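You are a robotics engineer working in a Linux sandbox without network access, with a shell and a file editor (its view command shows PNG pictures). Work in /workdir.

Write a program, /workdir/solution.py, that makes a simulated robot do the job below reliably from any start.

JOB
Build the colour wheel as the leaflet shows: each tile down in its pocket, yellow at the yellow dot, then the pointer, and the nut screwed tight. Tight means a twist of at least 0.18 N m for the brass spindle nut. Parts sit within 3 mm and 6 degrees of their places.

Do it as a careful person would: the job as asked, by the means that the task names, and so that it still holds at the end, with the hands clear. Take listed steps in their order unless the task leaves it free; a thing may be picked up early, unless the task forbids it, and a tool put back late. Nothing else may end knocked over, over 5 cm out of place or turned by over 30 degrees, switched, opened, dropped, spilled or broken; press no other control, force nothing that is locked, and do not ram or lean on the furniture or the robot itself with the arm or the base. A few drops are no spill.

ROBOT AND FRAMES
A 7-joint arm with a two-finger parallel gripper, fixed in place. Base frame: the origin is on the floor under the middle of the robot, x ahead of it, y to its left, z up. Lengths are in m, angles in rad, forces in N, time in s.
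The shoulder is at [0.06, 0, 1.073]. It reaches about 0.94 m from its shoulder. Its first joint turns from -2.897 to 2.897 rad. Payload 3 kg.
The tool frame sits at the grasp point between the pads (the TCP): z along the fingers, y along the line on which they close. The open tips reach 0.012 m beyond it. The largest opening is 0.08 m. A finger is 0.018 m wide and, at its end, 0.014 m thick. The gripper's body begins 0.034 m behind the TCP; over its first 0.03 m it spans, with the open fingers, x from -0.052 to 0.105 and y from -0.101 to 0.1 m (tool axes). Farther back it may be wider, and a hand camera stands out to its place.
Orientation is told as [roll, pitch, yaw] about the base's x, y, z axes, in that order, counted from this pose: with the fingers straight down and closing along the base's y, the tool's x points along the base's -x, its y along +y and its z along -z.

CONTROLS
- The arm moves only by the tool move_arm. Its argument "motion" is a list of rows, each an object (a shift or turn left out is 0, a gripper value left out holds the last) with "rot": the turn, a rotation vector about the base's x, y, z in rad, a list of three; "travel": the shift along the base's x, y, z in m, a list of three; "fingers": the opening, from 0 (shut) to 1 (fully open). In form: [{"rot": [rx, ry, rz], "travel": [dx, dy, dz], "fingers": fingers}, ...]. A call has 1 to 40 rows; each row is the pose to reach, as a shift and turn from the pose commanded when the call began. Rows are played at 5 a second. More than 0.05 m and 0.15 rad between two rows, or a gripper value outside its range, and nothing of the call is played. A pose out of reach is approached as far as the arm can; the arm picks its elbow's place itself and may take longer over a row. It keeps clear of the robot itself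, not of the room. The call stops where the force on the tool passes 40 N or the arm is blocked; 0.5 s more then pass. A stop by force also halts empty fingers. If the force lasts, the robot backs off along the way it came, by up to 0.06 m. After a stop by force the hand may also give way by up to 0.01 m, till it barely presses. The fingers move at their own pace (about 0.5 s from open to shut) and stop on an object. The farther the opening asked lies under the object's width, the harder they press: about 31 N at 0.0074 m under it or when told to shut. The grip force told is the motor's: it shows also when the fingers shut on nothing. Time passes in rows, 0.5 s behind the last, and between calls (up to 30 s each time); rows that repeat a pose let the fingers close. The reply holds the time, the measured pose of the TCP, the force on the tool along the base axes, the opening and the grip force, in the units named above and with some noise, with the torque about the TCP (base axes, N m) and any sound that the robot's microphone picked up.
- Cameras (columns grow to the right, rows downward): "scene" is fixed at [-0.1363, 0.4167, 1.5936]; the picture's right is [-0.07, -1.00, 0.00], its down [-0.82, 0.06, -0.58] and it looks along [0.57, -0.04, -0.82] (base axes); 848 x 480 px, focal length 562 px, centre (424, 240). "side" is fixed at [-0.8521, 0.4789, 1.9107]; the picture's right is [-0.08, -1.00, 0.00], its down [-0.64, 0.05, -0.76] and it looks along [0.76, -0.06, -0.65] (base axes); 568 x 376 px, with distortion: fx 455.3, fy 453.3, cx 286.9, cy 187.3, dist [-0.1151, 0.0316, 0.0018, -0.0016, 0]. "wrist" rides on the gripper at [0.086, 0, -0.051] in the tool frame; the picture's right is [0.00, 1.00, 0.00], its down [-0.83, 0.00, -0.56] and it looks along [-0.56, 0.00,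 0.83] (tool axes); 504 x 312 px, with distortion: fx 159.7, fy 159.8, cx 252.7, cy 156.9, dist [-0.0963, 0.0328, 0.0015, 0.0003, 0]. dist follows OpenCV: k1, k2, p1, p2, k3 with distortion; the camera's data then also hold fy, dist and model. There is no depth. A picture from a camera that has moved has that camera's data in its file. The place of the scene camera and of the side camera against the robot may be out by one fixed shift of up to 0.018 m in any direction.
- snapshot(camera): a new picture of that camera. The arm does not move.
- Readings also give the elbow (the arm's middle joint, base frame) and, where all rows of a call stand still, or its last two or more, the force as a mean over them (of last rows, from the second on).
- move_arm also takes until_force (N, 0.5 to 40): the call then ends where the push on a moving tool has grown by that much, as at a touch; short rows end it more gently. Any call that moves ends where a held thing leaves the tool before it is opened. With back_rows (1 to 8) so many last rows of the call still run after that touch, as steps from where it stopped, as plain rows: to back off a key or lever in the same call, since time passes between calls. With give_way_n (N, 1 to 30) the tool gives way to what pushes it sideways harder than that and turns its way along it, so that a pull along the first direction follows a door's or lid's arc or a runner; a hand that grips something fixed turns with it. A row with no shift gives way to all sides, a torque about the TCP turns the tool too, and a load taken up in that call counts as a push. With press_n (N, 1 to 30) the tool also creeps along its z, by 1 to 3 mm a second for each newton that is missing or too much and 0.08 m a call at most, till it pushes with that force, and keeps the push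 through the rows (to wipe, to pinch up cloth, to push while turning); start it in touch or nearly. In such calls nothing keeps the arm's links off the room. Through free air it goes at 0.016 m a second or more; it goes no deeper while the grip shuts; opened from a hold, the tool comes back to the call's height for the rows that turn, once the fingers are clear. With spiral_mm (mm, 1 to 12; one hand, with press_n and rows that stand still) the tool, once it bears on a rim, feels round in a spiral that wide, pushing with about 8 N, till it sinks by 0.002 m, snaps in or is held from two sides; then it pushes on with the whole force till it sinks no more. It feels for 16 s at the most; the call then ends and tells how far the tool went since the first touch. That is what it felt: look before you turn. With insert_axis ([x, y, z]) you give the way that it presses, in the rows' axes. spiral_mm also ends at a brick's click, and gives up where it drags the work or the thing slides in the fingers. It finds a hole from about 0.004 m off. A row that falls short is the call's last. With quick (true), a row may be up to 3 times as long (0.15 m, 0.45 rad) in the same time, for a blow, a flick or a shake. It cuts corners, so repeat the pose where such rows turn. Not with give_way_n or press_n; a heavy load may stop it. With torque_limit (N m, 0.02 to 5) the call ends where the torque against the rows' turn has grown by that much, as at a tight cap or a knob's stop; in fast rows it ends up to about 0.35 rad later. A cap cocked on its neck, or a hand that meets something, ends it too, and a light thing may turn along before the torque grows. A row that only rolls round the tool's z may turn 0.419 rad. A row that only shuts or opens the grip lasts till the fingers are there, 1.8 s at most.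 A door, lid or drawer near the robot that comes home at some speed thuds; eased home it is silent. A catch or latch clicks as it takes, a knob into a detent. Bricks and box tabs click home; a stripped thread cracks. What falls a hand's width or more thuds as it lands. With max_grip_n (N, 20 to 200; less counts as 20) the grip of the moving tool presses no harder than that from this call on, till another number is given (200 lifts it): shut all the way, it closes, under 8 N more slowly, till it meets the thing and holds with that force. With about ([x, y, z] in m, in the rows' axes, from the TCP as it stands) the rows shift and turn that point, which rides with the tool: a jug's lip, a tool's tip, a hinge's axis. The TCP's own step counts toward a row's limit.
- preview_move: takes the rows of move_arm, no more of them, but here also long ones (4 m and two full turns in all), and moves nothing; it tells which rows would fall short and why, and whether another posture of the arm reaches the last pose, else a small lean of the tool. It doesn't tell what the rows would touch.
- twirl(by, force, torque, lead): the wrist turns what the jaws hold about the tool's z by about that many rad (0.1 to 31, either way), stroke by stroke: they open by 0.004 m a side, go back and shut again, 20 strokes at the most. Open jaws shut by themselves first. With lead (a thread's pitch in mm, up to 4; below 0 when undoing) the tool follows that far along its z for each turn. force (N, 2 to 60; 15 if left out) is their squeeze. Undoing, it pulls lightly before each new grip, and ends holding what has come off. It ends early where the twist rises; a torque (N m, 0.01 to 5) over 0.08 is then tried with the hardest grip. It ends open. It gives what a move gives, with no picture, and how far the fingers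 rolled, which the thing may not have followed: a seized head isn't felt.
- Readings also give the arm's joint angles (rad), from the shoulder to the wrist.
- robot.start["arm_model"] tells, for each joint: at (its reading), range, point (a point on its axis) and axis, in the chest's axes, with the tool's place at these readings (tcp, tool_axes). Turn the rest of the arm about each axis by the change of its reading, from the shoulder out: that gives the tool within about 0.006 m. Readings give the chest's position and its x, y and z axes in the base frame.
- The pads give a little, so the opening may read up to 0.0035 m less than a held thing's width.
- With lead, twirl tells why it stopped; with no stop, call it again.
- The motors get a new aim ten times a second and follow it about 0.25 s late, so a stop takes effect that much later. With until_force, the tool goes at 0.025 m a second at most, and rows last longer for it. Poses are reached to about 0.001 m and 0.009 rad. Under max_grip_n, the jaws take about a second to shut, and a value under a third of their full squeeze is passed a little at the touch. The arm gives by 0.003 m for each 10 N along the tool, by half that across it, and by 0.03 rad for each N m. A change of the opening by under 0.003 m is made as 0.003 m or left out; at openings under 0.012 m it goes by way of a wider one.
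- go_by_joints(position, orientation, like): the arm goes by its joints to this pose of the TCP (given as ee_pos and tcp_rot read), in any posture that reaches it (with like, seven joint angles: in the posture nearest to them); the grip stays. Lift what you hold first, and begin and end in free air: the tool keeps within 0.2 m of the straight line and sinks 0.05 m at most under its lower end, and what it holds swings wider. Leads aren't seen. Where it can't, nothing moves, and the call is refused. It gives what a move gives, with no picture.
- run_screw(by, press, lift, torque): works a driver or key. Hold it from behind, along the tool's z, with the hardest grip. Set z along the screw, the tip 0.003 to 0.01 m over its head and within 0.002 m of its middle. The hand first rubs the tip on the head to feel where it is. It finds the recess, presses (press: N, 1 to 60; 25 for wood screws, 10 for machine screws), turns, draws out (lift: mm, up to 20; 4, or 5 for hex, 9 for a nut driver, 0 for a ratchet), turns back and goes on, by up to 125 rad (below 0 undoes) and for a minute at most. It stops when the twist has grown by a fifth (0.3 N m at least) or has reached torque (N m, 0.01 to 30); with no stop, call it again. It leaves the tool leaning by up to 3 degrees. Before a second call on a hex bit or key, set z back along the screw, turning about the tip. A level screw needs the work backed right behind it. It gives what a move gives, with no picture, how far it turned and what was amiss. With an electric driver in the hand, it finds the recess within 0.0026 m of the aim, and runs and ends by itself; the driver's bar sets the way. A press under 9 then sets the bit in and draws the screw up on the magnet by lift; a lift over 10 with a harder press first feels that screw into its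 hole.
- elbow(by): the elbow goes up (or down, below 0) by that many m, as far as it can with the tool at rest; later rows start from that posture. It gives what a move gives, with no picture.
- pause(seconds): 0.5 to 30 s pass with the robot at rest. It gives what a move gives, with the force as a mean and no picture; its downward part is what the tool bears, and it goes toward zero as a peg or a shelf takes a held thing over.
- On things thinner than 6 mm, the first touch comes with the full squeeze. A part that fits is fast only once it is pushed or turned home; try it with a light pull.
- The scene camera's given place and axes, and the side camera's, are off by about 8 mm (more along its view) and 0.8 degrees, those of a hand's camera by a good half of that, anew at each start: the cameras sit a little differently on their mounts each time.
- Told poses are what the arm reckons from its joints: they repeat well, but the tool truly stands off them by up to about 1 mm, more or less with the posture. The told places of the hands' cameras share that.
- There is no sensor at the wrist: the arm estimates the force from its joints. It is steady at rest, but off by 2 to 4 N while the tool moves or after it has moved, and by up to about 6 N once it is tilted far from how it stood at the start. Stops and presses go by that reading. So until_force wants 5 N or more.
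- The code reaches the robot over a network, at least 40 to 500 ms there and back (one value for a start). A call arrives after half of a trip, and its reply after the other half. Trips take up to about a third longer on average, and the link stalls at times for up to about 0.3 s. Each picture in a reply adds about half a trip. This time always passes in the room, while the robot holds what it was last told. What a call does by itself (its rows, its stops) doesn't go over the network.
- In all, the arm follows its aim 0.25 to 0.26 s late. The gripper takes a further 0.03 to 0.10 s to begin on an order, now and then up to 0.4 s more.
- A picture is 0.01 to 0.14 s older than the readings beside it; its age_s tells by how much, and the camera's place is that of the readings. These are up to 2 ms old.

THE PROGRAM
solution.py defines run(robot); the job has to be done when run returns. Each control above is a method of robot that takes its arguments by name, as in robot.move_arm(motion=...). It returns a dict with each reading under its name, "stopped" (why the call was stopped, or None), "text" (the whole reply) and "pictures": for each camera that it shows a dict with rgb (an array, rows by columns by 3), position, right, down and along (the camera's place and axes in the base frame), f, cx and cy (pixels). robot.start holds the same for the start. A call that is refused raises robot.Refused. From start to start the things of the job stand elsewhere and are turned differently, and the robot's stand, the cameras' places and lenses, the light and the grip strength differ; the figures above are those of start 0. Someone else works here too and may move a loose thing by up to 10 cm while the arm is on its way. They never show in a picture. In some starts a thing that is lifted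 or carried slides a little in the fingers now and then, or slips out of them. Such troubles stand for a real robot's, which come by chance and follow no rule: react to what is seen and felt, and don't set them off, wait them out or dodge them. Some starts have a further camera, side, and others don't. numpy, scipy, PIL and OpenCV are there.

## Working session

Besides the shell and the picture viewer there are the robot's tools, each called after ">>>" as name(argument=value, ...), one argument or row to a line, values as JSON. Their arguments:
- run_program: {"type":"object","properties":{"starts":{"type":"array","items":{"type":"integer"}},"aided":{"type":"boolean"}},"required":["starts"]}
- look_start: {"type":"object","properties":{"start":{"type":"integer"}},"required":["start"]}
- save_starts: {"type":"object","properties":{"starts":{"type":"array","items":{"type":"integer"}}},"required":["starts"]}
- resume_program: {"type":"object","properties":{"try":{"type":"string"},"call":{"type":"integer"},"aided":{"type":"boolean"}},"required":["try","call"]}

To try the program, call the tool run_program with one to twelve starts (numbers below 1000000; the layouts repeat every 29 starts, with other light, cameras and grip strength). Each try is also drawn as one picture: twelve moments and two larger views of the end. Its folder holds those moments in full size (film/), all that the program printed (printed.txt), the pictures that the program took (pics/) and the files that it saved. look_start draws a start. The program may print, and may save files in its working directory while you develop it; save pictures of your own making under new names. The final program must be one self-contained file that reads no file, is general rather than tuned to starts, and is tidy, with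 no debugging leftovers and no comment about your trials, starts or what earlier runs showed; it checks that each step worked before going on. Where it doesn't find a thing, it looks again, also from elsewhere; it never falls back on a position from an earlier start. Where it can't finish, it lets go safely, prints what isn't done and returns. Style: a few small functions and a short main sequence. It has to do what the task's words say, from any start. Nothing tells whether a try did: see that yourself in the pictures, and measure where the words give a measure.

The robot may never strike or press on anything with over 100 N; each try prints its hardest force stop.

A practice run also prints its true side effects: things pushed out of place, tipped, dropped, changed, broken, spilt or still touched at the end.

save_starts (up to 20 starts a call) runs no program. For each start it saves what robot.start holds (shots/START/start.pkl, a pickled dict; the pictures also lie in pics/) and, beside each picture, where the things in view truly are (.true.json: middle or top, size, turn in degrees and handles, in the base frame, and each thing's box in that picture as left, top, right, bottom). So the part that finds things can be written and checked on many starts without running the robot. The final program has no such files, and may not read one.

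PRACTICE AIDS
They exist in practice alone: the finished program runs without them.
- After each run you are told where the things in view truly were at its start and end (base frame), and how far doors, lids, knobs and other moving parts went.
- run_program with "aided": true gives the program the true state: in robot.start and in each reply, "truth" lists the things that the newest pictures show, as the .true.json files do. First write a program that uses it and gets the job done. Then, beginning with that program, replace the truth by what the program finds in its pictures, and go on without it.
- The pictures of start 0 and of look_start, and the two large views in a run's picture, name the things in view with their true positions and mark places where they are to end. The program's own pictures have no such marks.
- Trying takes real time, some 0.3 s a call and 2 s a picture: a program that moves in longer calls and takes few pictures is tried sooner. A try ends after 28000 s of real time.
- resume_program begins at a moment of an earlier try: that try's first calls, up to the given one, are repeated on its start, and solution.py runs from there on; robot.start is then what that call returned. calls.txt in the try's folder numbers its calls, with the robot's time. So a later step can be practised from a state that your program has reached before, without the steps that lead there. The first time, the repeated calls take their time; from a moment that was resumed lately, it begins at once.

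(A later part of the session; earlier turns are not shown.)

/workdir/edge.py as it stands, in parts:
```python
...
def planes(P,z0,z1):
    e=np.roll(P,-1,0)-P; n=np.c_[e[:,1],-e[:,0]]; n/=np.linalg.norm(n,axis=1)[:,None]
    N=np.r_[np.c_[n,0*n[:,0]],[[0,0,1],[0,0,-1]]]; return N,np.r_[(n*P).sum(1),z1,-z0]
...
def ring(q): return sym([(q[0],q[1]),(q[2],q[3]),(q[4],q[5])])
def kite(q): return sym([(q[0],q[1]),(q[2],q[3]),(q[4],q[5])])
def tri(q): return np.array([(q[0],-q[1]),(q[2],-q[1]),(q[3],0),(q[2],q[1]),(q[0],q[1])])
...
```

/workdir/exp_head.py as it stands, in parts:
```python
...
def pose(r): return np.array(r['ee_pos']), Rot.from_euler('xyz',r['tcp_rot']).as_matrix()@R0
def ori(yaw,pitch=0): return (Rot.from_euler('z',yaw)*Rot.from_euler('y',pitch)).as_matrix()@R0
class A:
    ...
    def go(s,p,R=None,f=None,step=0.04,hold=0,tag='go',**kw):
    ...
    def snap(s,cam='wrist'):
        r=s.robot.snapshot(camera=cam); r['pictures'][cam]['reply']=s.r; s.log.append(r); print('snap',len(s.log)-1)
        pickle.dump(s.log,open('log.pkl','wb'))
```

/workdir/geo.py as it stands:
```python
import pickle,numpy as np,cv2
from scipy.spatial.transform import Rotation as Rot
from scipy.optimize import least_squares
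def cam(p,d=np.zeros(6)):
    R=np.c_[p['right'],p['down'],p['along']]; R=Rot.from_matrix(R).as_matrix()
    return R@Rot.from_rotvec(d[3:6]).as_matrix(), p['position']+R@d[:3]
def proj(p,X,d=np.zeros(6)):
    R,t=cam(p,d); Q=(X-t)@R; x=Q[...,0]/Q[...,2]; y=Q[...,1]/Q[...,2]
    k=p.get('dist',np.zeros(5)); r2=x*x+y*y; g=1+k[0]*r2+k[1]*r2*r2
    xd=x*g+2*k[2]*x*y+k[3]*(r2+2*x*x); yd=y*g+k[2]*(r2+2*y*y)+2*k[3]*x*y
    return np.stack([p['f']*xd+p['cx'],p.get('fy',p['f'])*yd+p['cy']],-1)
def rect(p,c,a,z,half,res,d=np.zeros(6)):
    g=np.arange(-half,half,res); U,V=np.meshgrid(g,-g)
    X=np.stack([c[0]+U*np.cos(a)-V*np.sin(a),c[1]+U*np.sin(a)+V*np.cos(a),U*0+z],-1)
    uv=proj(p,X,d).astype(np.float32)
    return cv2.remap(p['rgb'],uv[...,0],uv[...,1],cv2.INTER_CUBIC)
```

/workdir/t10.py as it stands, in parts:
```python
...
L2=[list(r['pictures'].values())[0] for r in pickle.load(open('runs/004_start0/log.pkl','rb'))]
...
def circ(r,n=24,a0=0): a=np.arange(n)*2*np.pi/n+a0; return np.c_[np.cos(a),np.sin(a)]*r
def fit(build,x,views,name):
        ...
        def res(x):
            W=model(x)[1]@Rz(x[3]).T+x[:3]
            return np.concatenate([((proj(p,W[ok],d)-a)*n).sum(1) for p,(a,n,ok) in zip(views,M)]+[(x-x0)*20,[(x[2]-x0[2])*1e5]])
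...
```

```bash
cd /workdir; cut -c1-130 runs/005_start0/printed.txt | grep -v snap| head -38; python3 - <<'EOF'
import pickle,cv2,numpy as np
L=pickle.load(open('runs/005_start0/log.pkl','rb'))
ims=[cv2.resize(L[i]['pictures']['wrist']['rgb'][130:300,167:337,::-1],(400,400),interpolation=cv2.INTER_CUBIC) for i in (1,3,4,5,7,8,10,11,13,16,17,18)]
cv2.imwrite('v/a.png',np.vstack([np.hstack(ims[j:j+4]) for j in range(0,12,4)]))
EOF
```

```text
go t 2.6 p [0.7001 0.1505 0.8498] err [ 0.1  0.5 -0.2] [-3.  4. -3.] F [-1.1, -0.8, -0.2] M [0.13, -0.09, 0.01] w 0.0399 0.0  []
go t 4.0 p [0.804  0.1903 0.801 ] err [0.4 0.  1. ] [0. 0. 1.] F [-1.5, 0.0, 0.5] M [0.05, -0.2, 0.09] w 0.0399 0.0  []
go t 5.2 p [0.804  0.1905 0.7601] err [0.4 0.2 1.1] [-1. -3. -1.] F [0.0, -0.6, 1.0] M [0.1, 0.04, -0.03] w 0.0399 0.1  []
shut t 6.2 p [0.8034 0.1903 0.7586] err [-0.2  0.  -0.4] [-1. -3. -1.] F [0.5, -0.2, 0.8] M [0.08, 0.1, 0.0] w 0.0205 30.6  ['mean
go t 7.0 p [0.8027 0.1901 0.7893] err [-0.9 -0.2 -0.7] [ 0.  0. -1.] F [-0.2, 0.1, 0.6] M [0.02, 0.07, 0.03] w 0.0205 30.6  []
go t 8.9 p [0.6495 0.1494 0.8698] err [-0.5 -0.6 -0.2] [ 1. -2. -1.] F [1.2, 0.7, -0.3] M [-0.02, 0.13, 0.01] w 0.0205 31.2  []
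go t 11.7 p [0.4742 0.3324 0.8698] err [ 0.2 -0.3 -0.2] [-2.  1. -6.] F [0.4, 0.9, 0.9] M [-0.04, 0.05, 0.09] w 0.0205 30.7  []
go t 12.7 p [0.4738 0.3324 0.8461] err [-0.2 -0.3  0.1] [-2. -1.  2.] F [0.4, 0.3, 2.0] M [0.1, 0.05, 0.16] w 0.0205 30.7  []
ins t 14.1 p [0.4738 0.3325 0.8423] err [-0.2 -0.2  0.3] [-2.  1.  1.] F [0.5, -0.5, 1.4] M [0.2, 0.11, 0.18] w 0.0205 31.2  ['mea
ins t 15.3 p [0.474  0.3323 0.8393] err [ 0.  -0.4  0.3] [-2.  1.  1.] F [-0.6, 0.8, 2.0] M [0.03, 0.04, 0.14] w 0.0205 30.5  ['me
ins t 16.6 p [0.4737 0.3322 0.8356] err [-0.3 -0.5 -0.4] [-2.  1.  1.] F [-0.5, 0.3, 1.2] M [0.08, 0.03, 0.08] w 0.0205 30.7  ['me
ins t 17.8 p [0.4739 0.332  0.8329] err [-0.1 -0.7 -0.1] [-2.  1.  2.] F [-1.2, 0.6, 1.8] M [0.08, -0.03, 0.09] w 0.0205 30.9  ['m
ins t 19.0 p [0.4737 0.3327 0.8277] err [-0.3  0.  -0.3] [-2.  1.  1.] F [0.1, 0.0, 0.6] M [0.09, 0.07, 0.11] w 0.0205 31.1  ['mea
ins t 20.4 p [0.4739 0.3328 0.8222] err [-0.1  0.1  0.2] [-2.  1.  1.] F [0.6, 0.9, 0.6] M [0.06, 0.07, 0.08] w 0.0205 30.9  ['mea
ins t 21.6 p [0.4739 0.3325 0.8166] err [-0.1 -0.2 -0.4] [-2.  1.  2.] F [0.3, 0.1, 1.2] M [0.12, 0.05, 0.09] w 0.0205 31.0  ['mea
ins t 22.9 p [0.474  0.3326 0.8152] err [ 0.  -0.1  0.2] [-2.  1.  1.] F [0.0, 0.5, 1.6] M [0.11, 0.04, 0.09] w 0.0205 30.7  ['mea
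ins t 24.1 p [0.4739 0.3327 0.8132] err [-0.1  0.   0.2] [-2.  1.  2.] F [0.1, 0.3, 1.2] M [0.12, 0.07, 0.07] w 0.0205 31.3  ['mea
ins t 25.3 p [0.4739 0.3327 0.8123] err [-0.1  0.   0.3] [-2.  1.  1.] F [-0.9, 0.4, 1.2] M [0.06, -0.04, 0.06] w 0.0205 30.7  ['m
ins t 26.5 p [0.474  0.3327 0.8121] err [0.  0.  1.1] [-2. -1.  1.] F [-0.8, 0.3, 3.5] M [0.08, -0.04, 0.08] w 0.0205 30.9  ['mean
ins t 27.7 p [0.474  0.3327 0.8121] err [0.  0.  2.1] [-2. -1.  2.] F [-1.4, -0.1, 6.4] M [0.06, -0.03, 0.09] w 0.0205 31.1  ['mea
go t 29.3 p [0.4738 0.3326 0.812 ] err [-0.2 -0.1  2. ] [-2.  1.  1.] F [-1.0, 0.6, 1.4] M [0.05, -0.05, 0.09] w 0.0353 0.1  ['mea
go t 30.3 p [0.4735 0.3323 0.8697] err [-0.5 -0.4 -0.3] [-2.  1.  1.] F [0.2, -0.2, -1.2] M [0.03, 0.03, 0.0] w 0.0353 0.1  []
go t 32.1 p [0.4393 0.1688 0.8701] err [ 0.1 -0.6  0.1] [ 4.  0. -4.] F [-0.4, 1.6, -0.4] M [-0.13, 0.04, 0.07] w 0.0502 0.0  []
go t 33.1 p [0.4394 0.1691 0.79  ] err [ 0.2 -0.3  0. ] [-2.  1.  0.] F [0.6, 0.1, 0.4] M [0.03, 0.13, 0.14] w 0.0502 0.0  []
go t 34.1 p [0.4398 0.1692 0.7581] err [ 0.6 -0.2  0.1] [0. 0. 0.] F [-0.5, -0.3, 1.0] M [0.09, 0.02, -0.01] w 0.0502 0.2  []
shut t 35.3 p [0.439  0.1691 0.7578] err [-0.2 -0.3 -0.2] [0. 0. 0.] F [0.2, -0.6, 0.6] M [0.13, 0.09, 0.01] w 0.0284 31.4  ['mean
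go t 36.1 p [0.4388 0.1687 0.7897] err [-0.4 -0.7 -0.3] [-2.  1.  0.] F [-0.2, -0.5, -1.3] M [0.12, 0.01, 0.04] w 0.0284 31.0  []
go t 37.3 p [0.4388 0.1699 0.8696] err [-0.4  0.5 -0.4] [-2.  1.  0.] F [0.8, 0.2, -2.6] M [0.02, 0.17, 0.12] w 0.0284 31.2  []
go t 39.1 p [0.4741 0.3326 0.8694] err [ 0.1 -0.1 -0.6] [-5.  5. -0.] F [-0.5, -0.6, -0.5] M [0.11, -0.06, 0.1] w 0.0284 31.1  []
go t 40.1 p [0.4735 0.3326 0.8462] err [-0.5 -0.1  0.2] [ 1. -4.  1.] F [-0.1, 0.0, 0.5] M [0.05, 0.17, 0.16] w 0.0284 30.7  []
nut t 41.5 p [0.4738 0.3323 0.8418] err [-0.2 -0.4 -0.2] [-0. -3. -1.] F [-1.0, -0.8, 0.6] M [0.09, 0.06, 0.1] w 0.0284 30.8  ['me
nut t 42.7 p [0.474  0.3324 0.8402] err [ 0.  -0.3  0.2] [-0. -3. -1.] F [-0.6, 0.5, 0.4] M [-0.04, 0.1, 0.13] w 0.0284 30.9  ['me
nut t 43.9 p [0.4739 0.3321 0.8389] err [-0.1 -0.6 -0.1] [-0. -3. -1.] F [0.6, 0.5, 0.3] M [-0.06, 0.25, 0.1] w 0.0284 31.2  ['mea
nut t 45.1 p [0.4739 0.3324 0.8378] err [-0.1 -0.3 -0.2] [-0. -3. -1.] F [0.0, 1.1, 1.3] M [-0.13, 0.21, 0.09] w 0.0284 31.1  ['me
nut t 46.3 p [0.4739 0.3324 0.8366] err [-0.1 -0.3 -0.4] [-0. -3. -1.] F [-0.4, 0.3, 0.4] M [-0.06, 0.18, 0.11] w 0.0284 31.0  ['m
nut t 47.5 p [0.4739 0.3324 0.8366] err [-0.1 -0.3  0.6] [-0. -3. -1.] F [-0.1, 0.3, 0.5] M [-0.06, 0.2, 0.11] w 0.0284 30.9  ['me
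nut t 48.8 p [0.4736 0.3322 0.8354] err [-0.4 -0.5  0.4] [ 1. -1. -0.] F [-1.3, 0.8, 0.5] M [0.0, 0.13, 0.14] w 0.0281 31.0  ['mea
twirl t 77.6 p [0.4739 0.3324 0.8347] err [0. 0. 0.] [0. 0. 0.] F [-1.0, 1.3, -0.5] M [-0.1, -0.02, 0.11] w 0.0436 0.0  ['mean for
```

View /workdir/v/a.png

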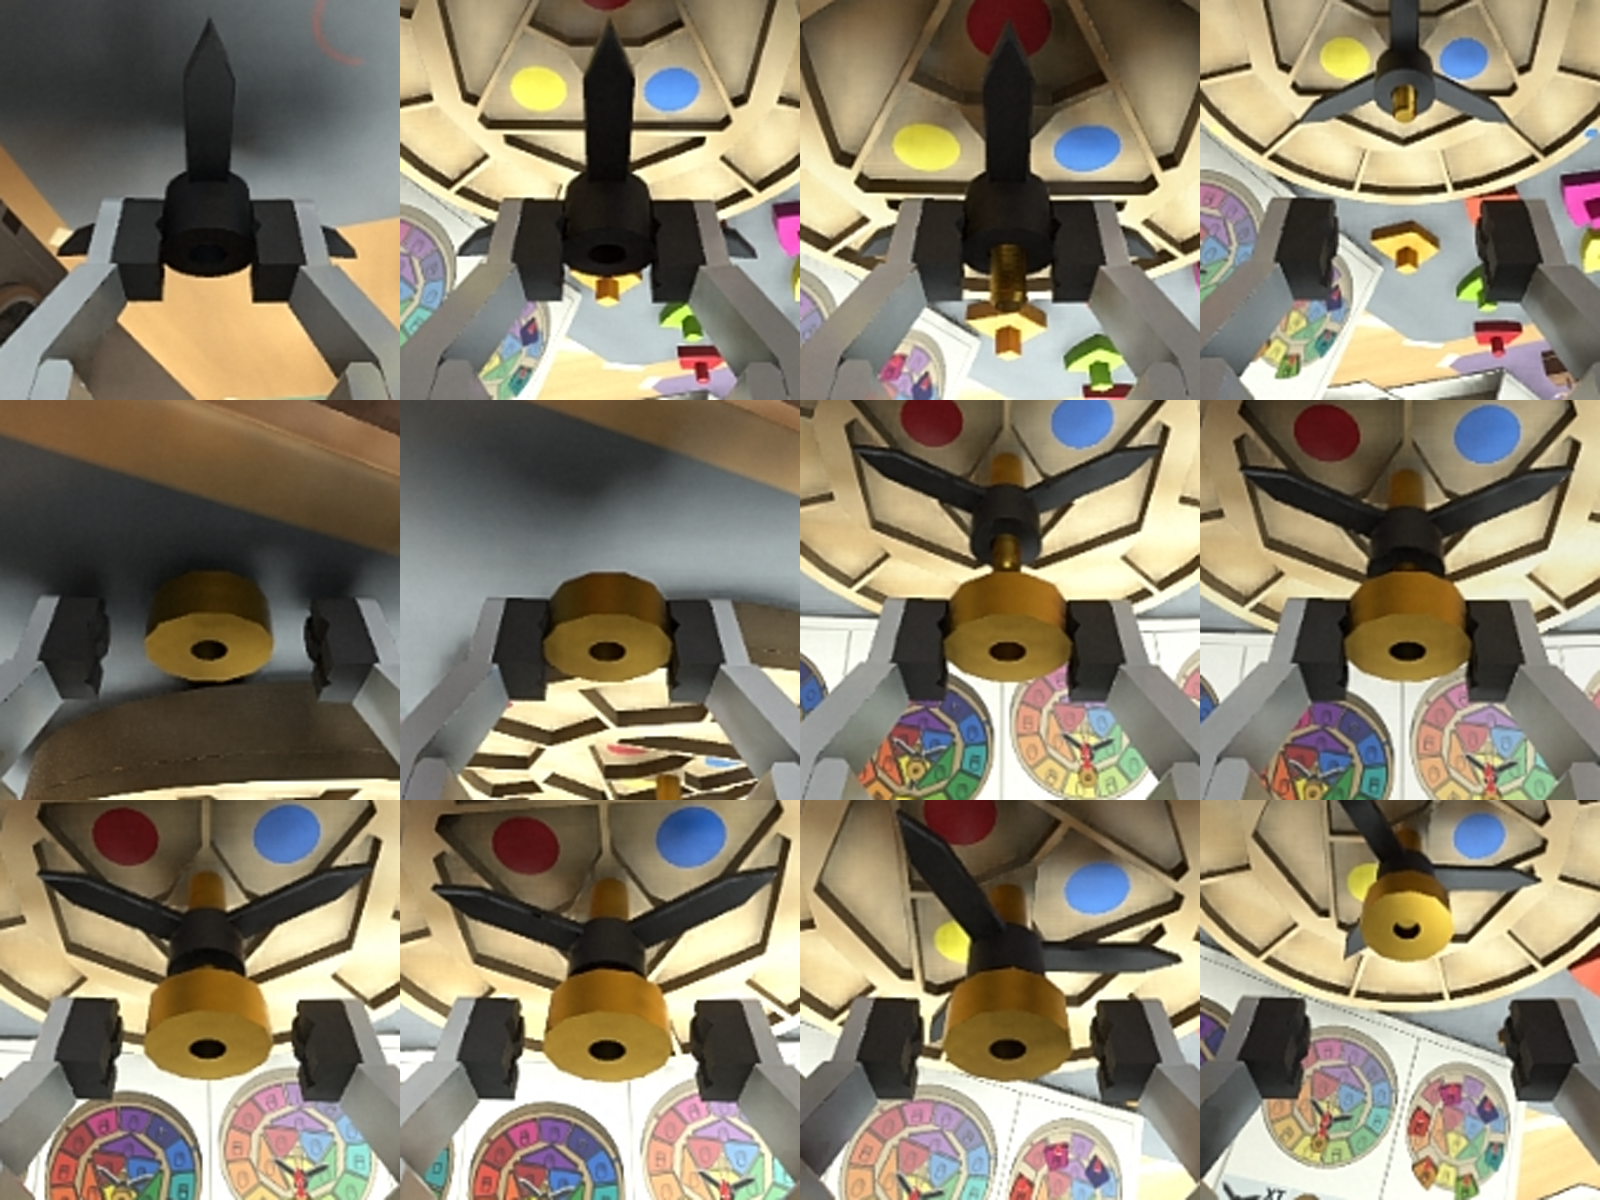

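```bash
cd /workdir; cat > t11.py <<'EOF'
from edge import *
import itertools,json
R0=np.diag([-1.,1,-1])
F,cal=pickle.load(open('frames.pkl','rb'))
boxes=[((-.032,.032),(-.102,.102),(-.1,-.034)),((-.052,-.032),(-.015,.015),(-.09,-.05)),((.072,.105),(-.014,.014),(-.08,-.04)),((-.01,.01),(.04,.067),(-.034,.012))]
ims=[]
for i in (12,16,18,28,24,3,11,25):
    s=pickle.load(open(f'shots/{i}/start.pkl','rb')); p=s['pictures']['scene']; R=Rot.from_euler('xyz',s['tcp_rot']).as_matrix()@R0
    c=proj(p,R@[0,0,-.08]+s['ee_pos'],cal[i]); k=2.6 if i!=24 and i!=3 else 3.2
    im=cv2.warpAffine(p['rgb'][...,::-1],np.array([[k,0,210-k*c[0]],[0,k,210-k*c[1]]]),(420,420),flags=cv2.INTER_CUBIC)
    for b in boxes:
        C=np.array(list(itertools.product(*b))); u=((proj(p,C@R.T+s['ee_pos'],cal[i])-c)*k+210).round().astype(int)
        for a in range(8):
            for m in (1,2,4):
                if not a&m: cv2.line(im,tuple(u[a]),tuple(u[a|m]),(0,255,0) if b!=boxes[1] else (0,0,255),1)
    ims.append(im)
cv2.imwrite('v/a.png',np.vstack([np.hstack(ims[:4]),np.hstack(ims[4:])]))
EOF
rm -f v/a.png; python3 t11.py
```

```text
(no output)
```

View /workdir/v/a.png

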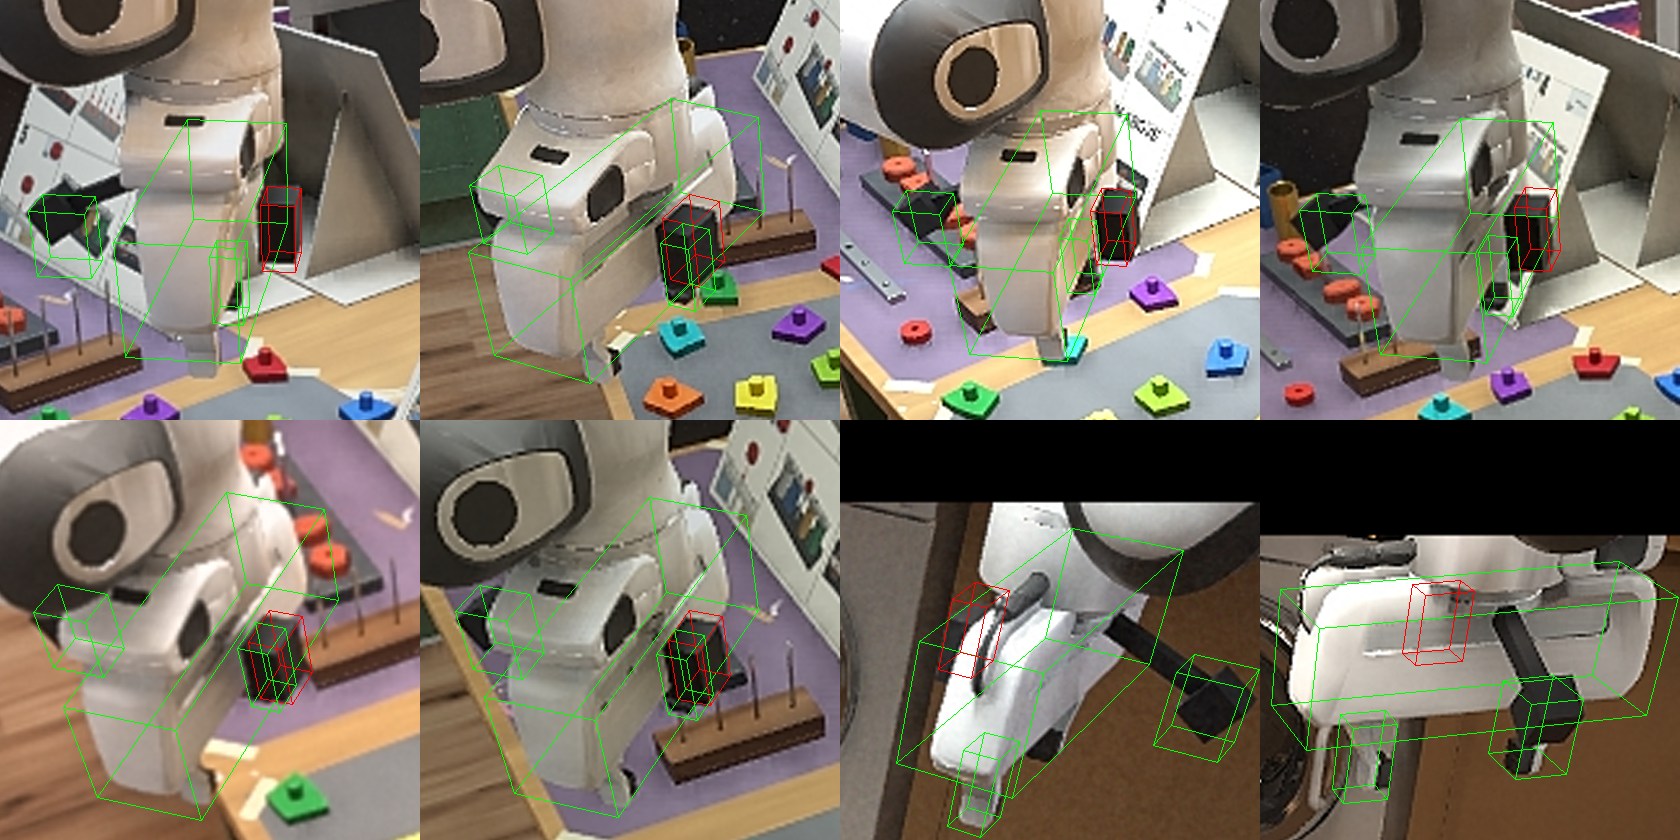

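```bash
cd /workdir; sed -n '1,/return np.hstack(out)/p' t10.py | sed 's/^    W=model(x)\[1\]@Rz(x\[3\]).T+x\[:3\]$/    return/' > t12.py; cat >> t12.py <<'EOF'
import json
TT={t['name'][:-5]:t for t in json.load(open('shots/0/pics/000_scene.true.json'))['things']}
def inset(P,k):
    N,o=planes(P,0,1); N=N[:-2,:2]; o=o[:-2]-k
    return np.array([np.linalg.solve(N[[i-1,i]],o[[i-1,i]]) for i in range(len(P))])
PR=inset(ring(np.array([72.43,17.92,109.01,27.73,112.14,9.67])/1e3),7e-4);PK=inset(kite(np.array([9.38,13.39,18.28,28.83,62.62,3.18])/1e3),7e-4);PT=inset(tri(np.array([36.9,45.59,43.03,69.36])/1e3),7e-4)
for n,P,kx,V,sq in (('magenta ring',PR,.093,[L[i] for i in (2,3,10,11,12)],1),('indigo ring',PR,.093,[L[i] for i in (1,3,10,11,12)]+[L2[11]],1),('yellow ring',PR,.093,[L[i] for i in (3,10,11,12)]+[L2[11]],0),('yellow kite',PK,.032,[L[i] for i in (2,3,8,9,13,14)]+[L2[2]],0),('red kite',PK,.032,[L[i] for i in (2,7,8,13,15)],0),('orange triangle',PT,.049,[L[i] for i in (8,9,13,14,15)]+[L2[5]],0)):
    a=np.radians(TT[n]['yaw']+90); mid=(P[:,0].min()+P[:,0].max())/2; c=np.array(TT[n]['centre'][:2])-mid*np.array([np.cos(a),np.sin(a)])
    b=lambda x:([(P,x[7],x[8]),((circ(x[5]*2**.5,4,np.pi/4) if sq else circ(x[5]))+[x[4],0],x[8],x[6])],[])
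    fit(b,[*c,0.741,a,kx,.0065,.028,.002,.012],V,n)
EOF
GAM=1.5 python3 t12.py
cp exp_head.py solution.py; cat >> solution.py <<'EOF'
def run(robot):
    a=A(robot); y=0.785; c=np.array([0.474,0.3327]); U=lambda t:np.array([np.cos(t),np.sin(t)])
    t=np.radians(40.2); k=np.array([0.3045,0.4367])
    a.go([0.4,0.25,0.87],ori(t),f=0.035); a.go([*k,0.8]); a.go([*k,0.768]); a.go(a.p,f=0,tag='shut'); a.go([*k,0.85])
    b=y+np.radians(30); q=c+0.092*U(b)
    a.go([*q,0.85],ori(b)); a.go([*q,0.801])
    for off,dy in (((0,0),0),((1,0),0),((1.5,0),0),((2,0),0),((3,0),0),((0,1.5),0),((0,2.5),0),((0,0),0.05),((0,0),0.1)):
        p=q+(off[0]*U(b)+off[1]*U(b+np.pi/2))/1000
        a.go([*p,0.801],ori(b+dy),tag=f'--{off} {dy}'); a.go([*p,0.787],until_force=7,step=0.002,tag='ins')
        if a.r['ee_pos'][2]>0.792 and off[0]>=2:
            a.go(a.p,hold=3,press_n=8,spiral_mm=4,tag='spiral'); print(a.r['text']); a.p,a.R=pose(a.r)
        a.go([*a.p[:2],0.801])
    p=q+0.0*U(b); a.go([*p,0.801],ori(b)); a.go([*p,0.791]); a.snap()
    for i in range(1,6): a.go([*(p-0.0012*i*U(b+np.pi/2)),0.791],hold=2,tag='push')
    a.go([*p,0.791]); a.go([*p,0.801]); a.snap()
EOF
```

```text
magenta ring 855 0.19 [0.2337 0.3777 0.741  0.7034] [93.44  5.99 27.81  1.35 11.88]
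indigo ring 805 0.29 [0.3107 0.3022 0.741  2.3278] [93.67  5.71 27.63  1.18 11.77]
yellow ring 789 0.14 [0.1683 0.4569 0.741  0.469 ] [93.18  6.64 27.96  1.36 12.  ]
yellow kite 1142 0.15 [0.6136 0.198  0.741  4.0119] [30.17  6.76 27.7   1.71 12.1 ]
red kite 883 0.15 [0.6209 0.2399 0.741  0.5703] [30.36  6.72 27.83  1.8  12.33]
orange triangle 1087 0.13 [0.6495 0.114  0.741  0.3324] [48.48  6.59 27.56  1.61 12.21]
```

>>> run_program(
  starts=[0],
)

```text
start 0: the program ran to its end; ended at 56 s after 45 calls; force stops 0; side effects: none; picture: runs/006_start0/film.png
truly, at the start (base frame, m): yellow ring tile middle [0.25, 0.498, 0.754], turned -63.0 degrees; amber ring tile middle [0.416, 0.53, 0.754], turned -36.0 degrees; orange ring tile middle [0.188, 0.42, 0.754], turned -37.0 degrees; vermilion ring tile middle [0.367, 0.467, 0.754], turned -53.0 degrees; red ring tile middle [0.268, 0.689, 0.754], turned -167.0 degrees; magenta ring tile middle [0.304, 0.437, 0.754], turned -50.0 degrees; violet ring tile middle [0.235, 0.6, 0.754], turned -39.0 degrees; indigo ring tile middle [0.247, 0.369, 0.754], turned 44.0 degrees; blue ring tile middle [0.499, 0.744, 0.754], turned -132.0 degrees; teal ring tile middle [0.189, 0.547, 0.754], turned -40.0 degrees; green ring tile middle [0.13, 0.492, 0.754], turned -160.0 degrees; lime ring tile middle [0.327, 0.58, 0.754], turned -98.0 degrees; yellow kite tile middle [0.59, 0.17, 0.754], turned 140.0 degrees; orange triangle tile middle [0.699, 0.131, 0.754], turned -71.0 degrees; red kite tile middle [0.651, 0.259, 0.754], turned -57.0 degrees; violet triangle tile middle [0.598, -0.025, 0.754], turned -33.0 degrees
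truly, at the end (base frame, m): yellow ring tile middle [0.25, 0.498, 0.754], turned -63.0 degrees; amber ring tile middle [0.416, 0.53, 0.754], turned -36.0 degrees; orange ring tile middle [0.188, 0.42, 0.754], turned -37.0 degrees; vermilion ring tile middle [0.367, 0.467, 0.754], turned -53.0 degrees; red ring tile middle [0.268, 0.689, 0.754], turned -167.0 degrees; magenta ring tile middle [0.279, 0.42, 0.754], turned -51.0 degrees; violet ring tile middle [0.235, 0.6, 0.754], turned -39.0 degrees; indigo ring tile middle [0.247, 0.369, 0.754], turned 44.0 degrees; blue ring tile middle [0.499, 0.744, 0.754], turned -132.0 degrees; teal ring tile middle [0.189, 0.547, 0.754], turned -40.0 degrees; green ring tile middle [0.13, 0.492, 0.754], turned -160.0 degrees; lime ring tile middle [0.327, 0.58, 0.754], turned -98.0 degrees; yellow kite tile middle [0.59, 0.17, 0.754], turned 140.0 degrees; orange triangle tile middle [0.699, 0.131, 0.754], turned -71.0 degrees; red kite tile middle [0.651, 0.259, 0.754], turned -57.0 degrees; violet triangle tile middle [0.598, -0.025, 0.754], turned -33.0 degrees
 -0.7] M [0.03, 0.11, 0.13] w 0.0 23.0  []
--(0, 2.5) 0 t 35.5 p [0.4958 0.4222 0.8012] err [ 0.4 -0.   0.2] [-2.  1. -4.] F [0.6, 1.1, 0.3] M [-0.03, 0.12, 0.17] w 0.0 22.8  []
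ins t 37.7 p [0.4953 0.4224 0.7871] err [-0.1  0.2  0.1] [-2.  1. -4.] F [1.2, -0.2, 0.2] M [0.1, 0.18, 0.2] w 0.0 23.2  []
go t 38.5 p [0.4952 0.4222 0.8007] err [-0.2 -0.  -0.3] [-2.  1. -4.] F [0.8, 1.6, 0.9] M [-0.13, 0.14, 0.1] w 0.0 23.1  []
--(0, 0) 0.05 t 39.4 p [0.4976 0.4214 0.801 ] err [-0.2 -0.2  0. ] [-2.  0. -3.] F [-0.5, 1.2, -0.9] M [-0.04, 0.0, 0.05] w 0.0 23.8  []
ins t 41.6 p [0.4979 0.4217 0.7869] err [ 0.1  0.1 -0.1] [-1.  0. -5.] F [-0.8, -0.9, 1.3] M [0.18, 0.0, 0.11] w 0.0 23.2  []
go t 42.4 p [0.4972 0.422  0.801 ] err [-0.6  0.4  0. ] [ 0.  0. -5.] F [-0.7, 0.2, -0.5] M [0.08, -0.05, 0.05] w 0.0 23.7  []
--(0, 0) 0.1 t 43.2 p [0.4982 0.4219 0.8011] err [0.4 0.3 0.1] [-2.  0. -1.] F [0.0, 0.9, 0.2] M [0.03, 0.09, 0.07] w 0.0 23.4  []
ins t 45.4 p [0.498  0.4221 0.7875] err [0.2 0.5 0.5] [-2.  0. -1.] F [-0.5, 0.1, 1.8] M [0.02, -0.04, 0.06] w 0.0 23.4  []
go t 46.2 p [0.4976 0.4216 0.8006] err [-0.2  0.  -0.4] [-1.  0. -2.] F [-0.3, 0.9, -1.0] M [-0.08, 0.07, 0.04] w 0.0 23.5  []
go t 47.0 p [0.498  0.4214 0.8005] err [ 0.2 -0.2 -0.5] [-2.  1.  0.] F [0.0, 2.2, -0.3] M [-0.16, 0.1, 0.08] w 0.0 23.2  []
go t 47.8 p [0.4982 0.422  0.7915] err [0.4 0.4 0.5] [-2.  1. -2.] F [0.5, 0.7, 0.3] M [-0.04, 0.15, 0.05] w 0.0 23.2  []
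snap 0
push t 49.2 p [0.4989 0.421  0.7912] err [-0.1 -0.2  0.2] [-2.  1. -2.] F [0.5, 0.0, 0.1] M [0.0, 0.2, 0.06] w 0.0 23.1  ['mean force:[0.45, 0.12, 0.12]']
push t 50.5 p [0.5001 0.421  0.7912] err [-0.1  0.1  0.2] [-2.  1. -2.] F [0.1, 0.0, -0.1] M [0.01, 0.15, 0.06] w 0.0 23.2  ['mean force:[0.15, -0.05, -0.16]']
push t 51.7 p [0.5009 0.421  0.7912] err [-0.4  0.4  0.2] [-2.  1. -2.] F [0.0, -0.1, -0.4] M [0.01, 0.14, 0.06] w 0.0 22.9  ['mean force:[-0.02, -0.07, -0.5]']
push t 52.9 p [0.5025 0.421  0.7914] err [0.  0.7 0.4] [-2.  1. -2.] F [-1.0, 0.4, 0.0] M [-0.07, 0.05, 0.05] w 0.0 23.6  ['mean force:[-0.97, 0.36, 0.11]']
push t 54.1 p [0.5037 0.4205 0.7914] err [0.1 0.5 0.4] [-2.  1. -2.] F [-1.0, 1.5, -1.0] M [-0.16, 0.03, 0.07] w 0.0 23.0  ['mean force:[-0.75, 1.12, -0.91]']
go t 54.9 p [0.4981 0.4215 0.7911] err [ 0.3 -0.1  0.1] [-2.  1. -2.] F [0.9, -0.1, -0.2] M [0.01, 0.24, 0.1] w 0.0 23.2  []
go t 55.7 p [0.4978 0.4219 0.801 ] err [-0.   0.3  0. ] [0. 0. 0.] F [-0.2, 0.5, -1.2] M [-0.01, 0.15, 0.06] w 0.0 23.2  []
snap 1
```

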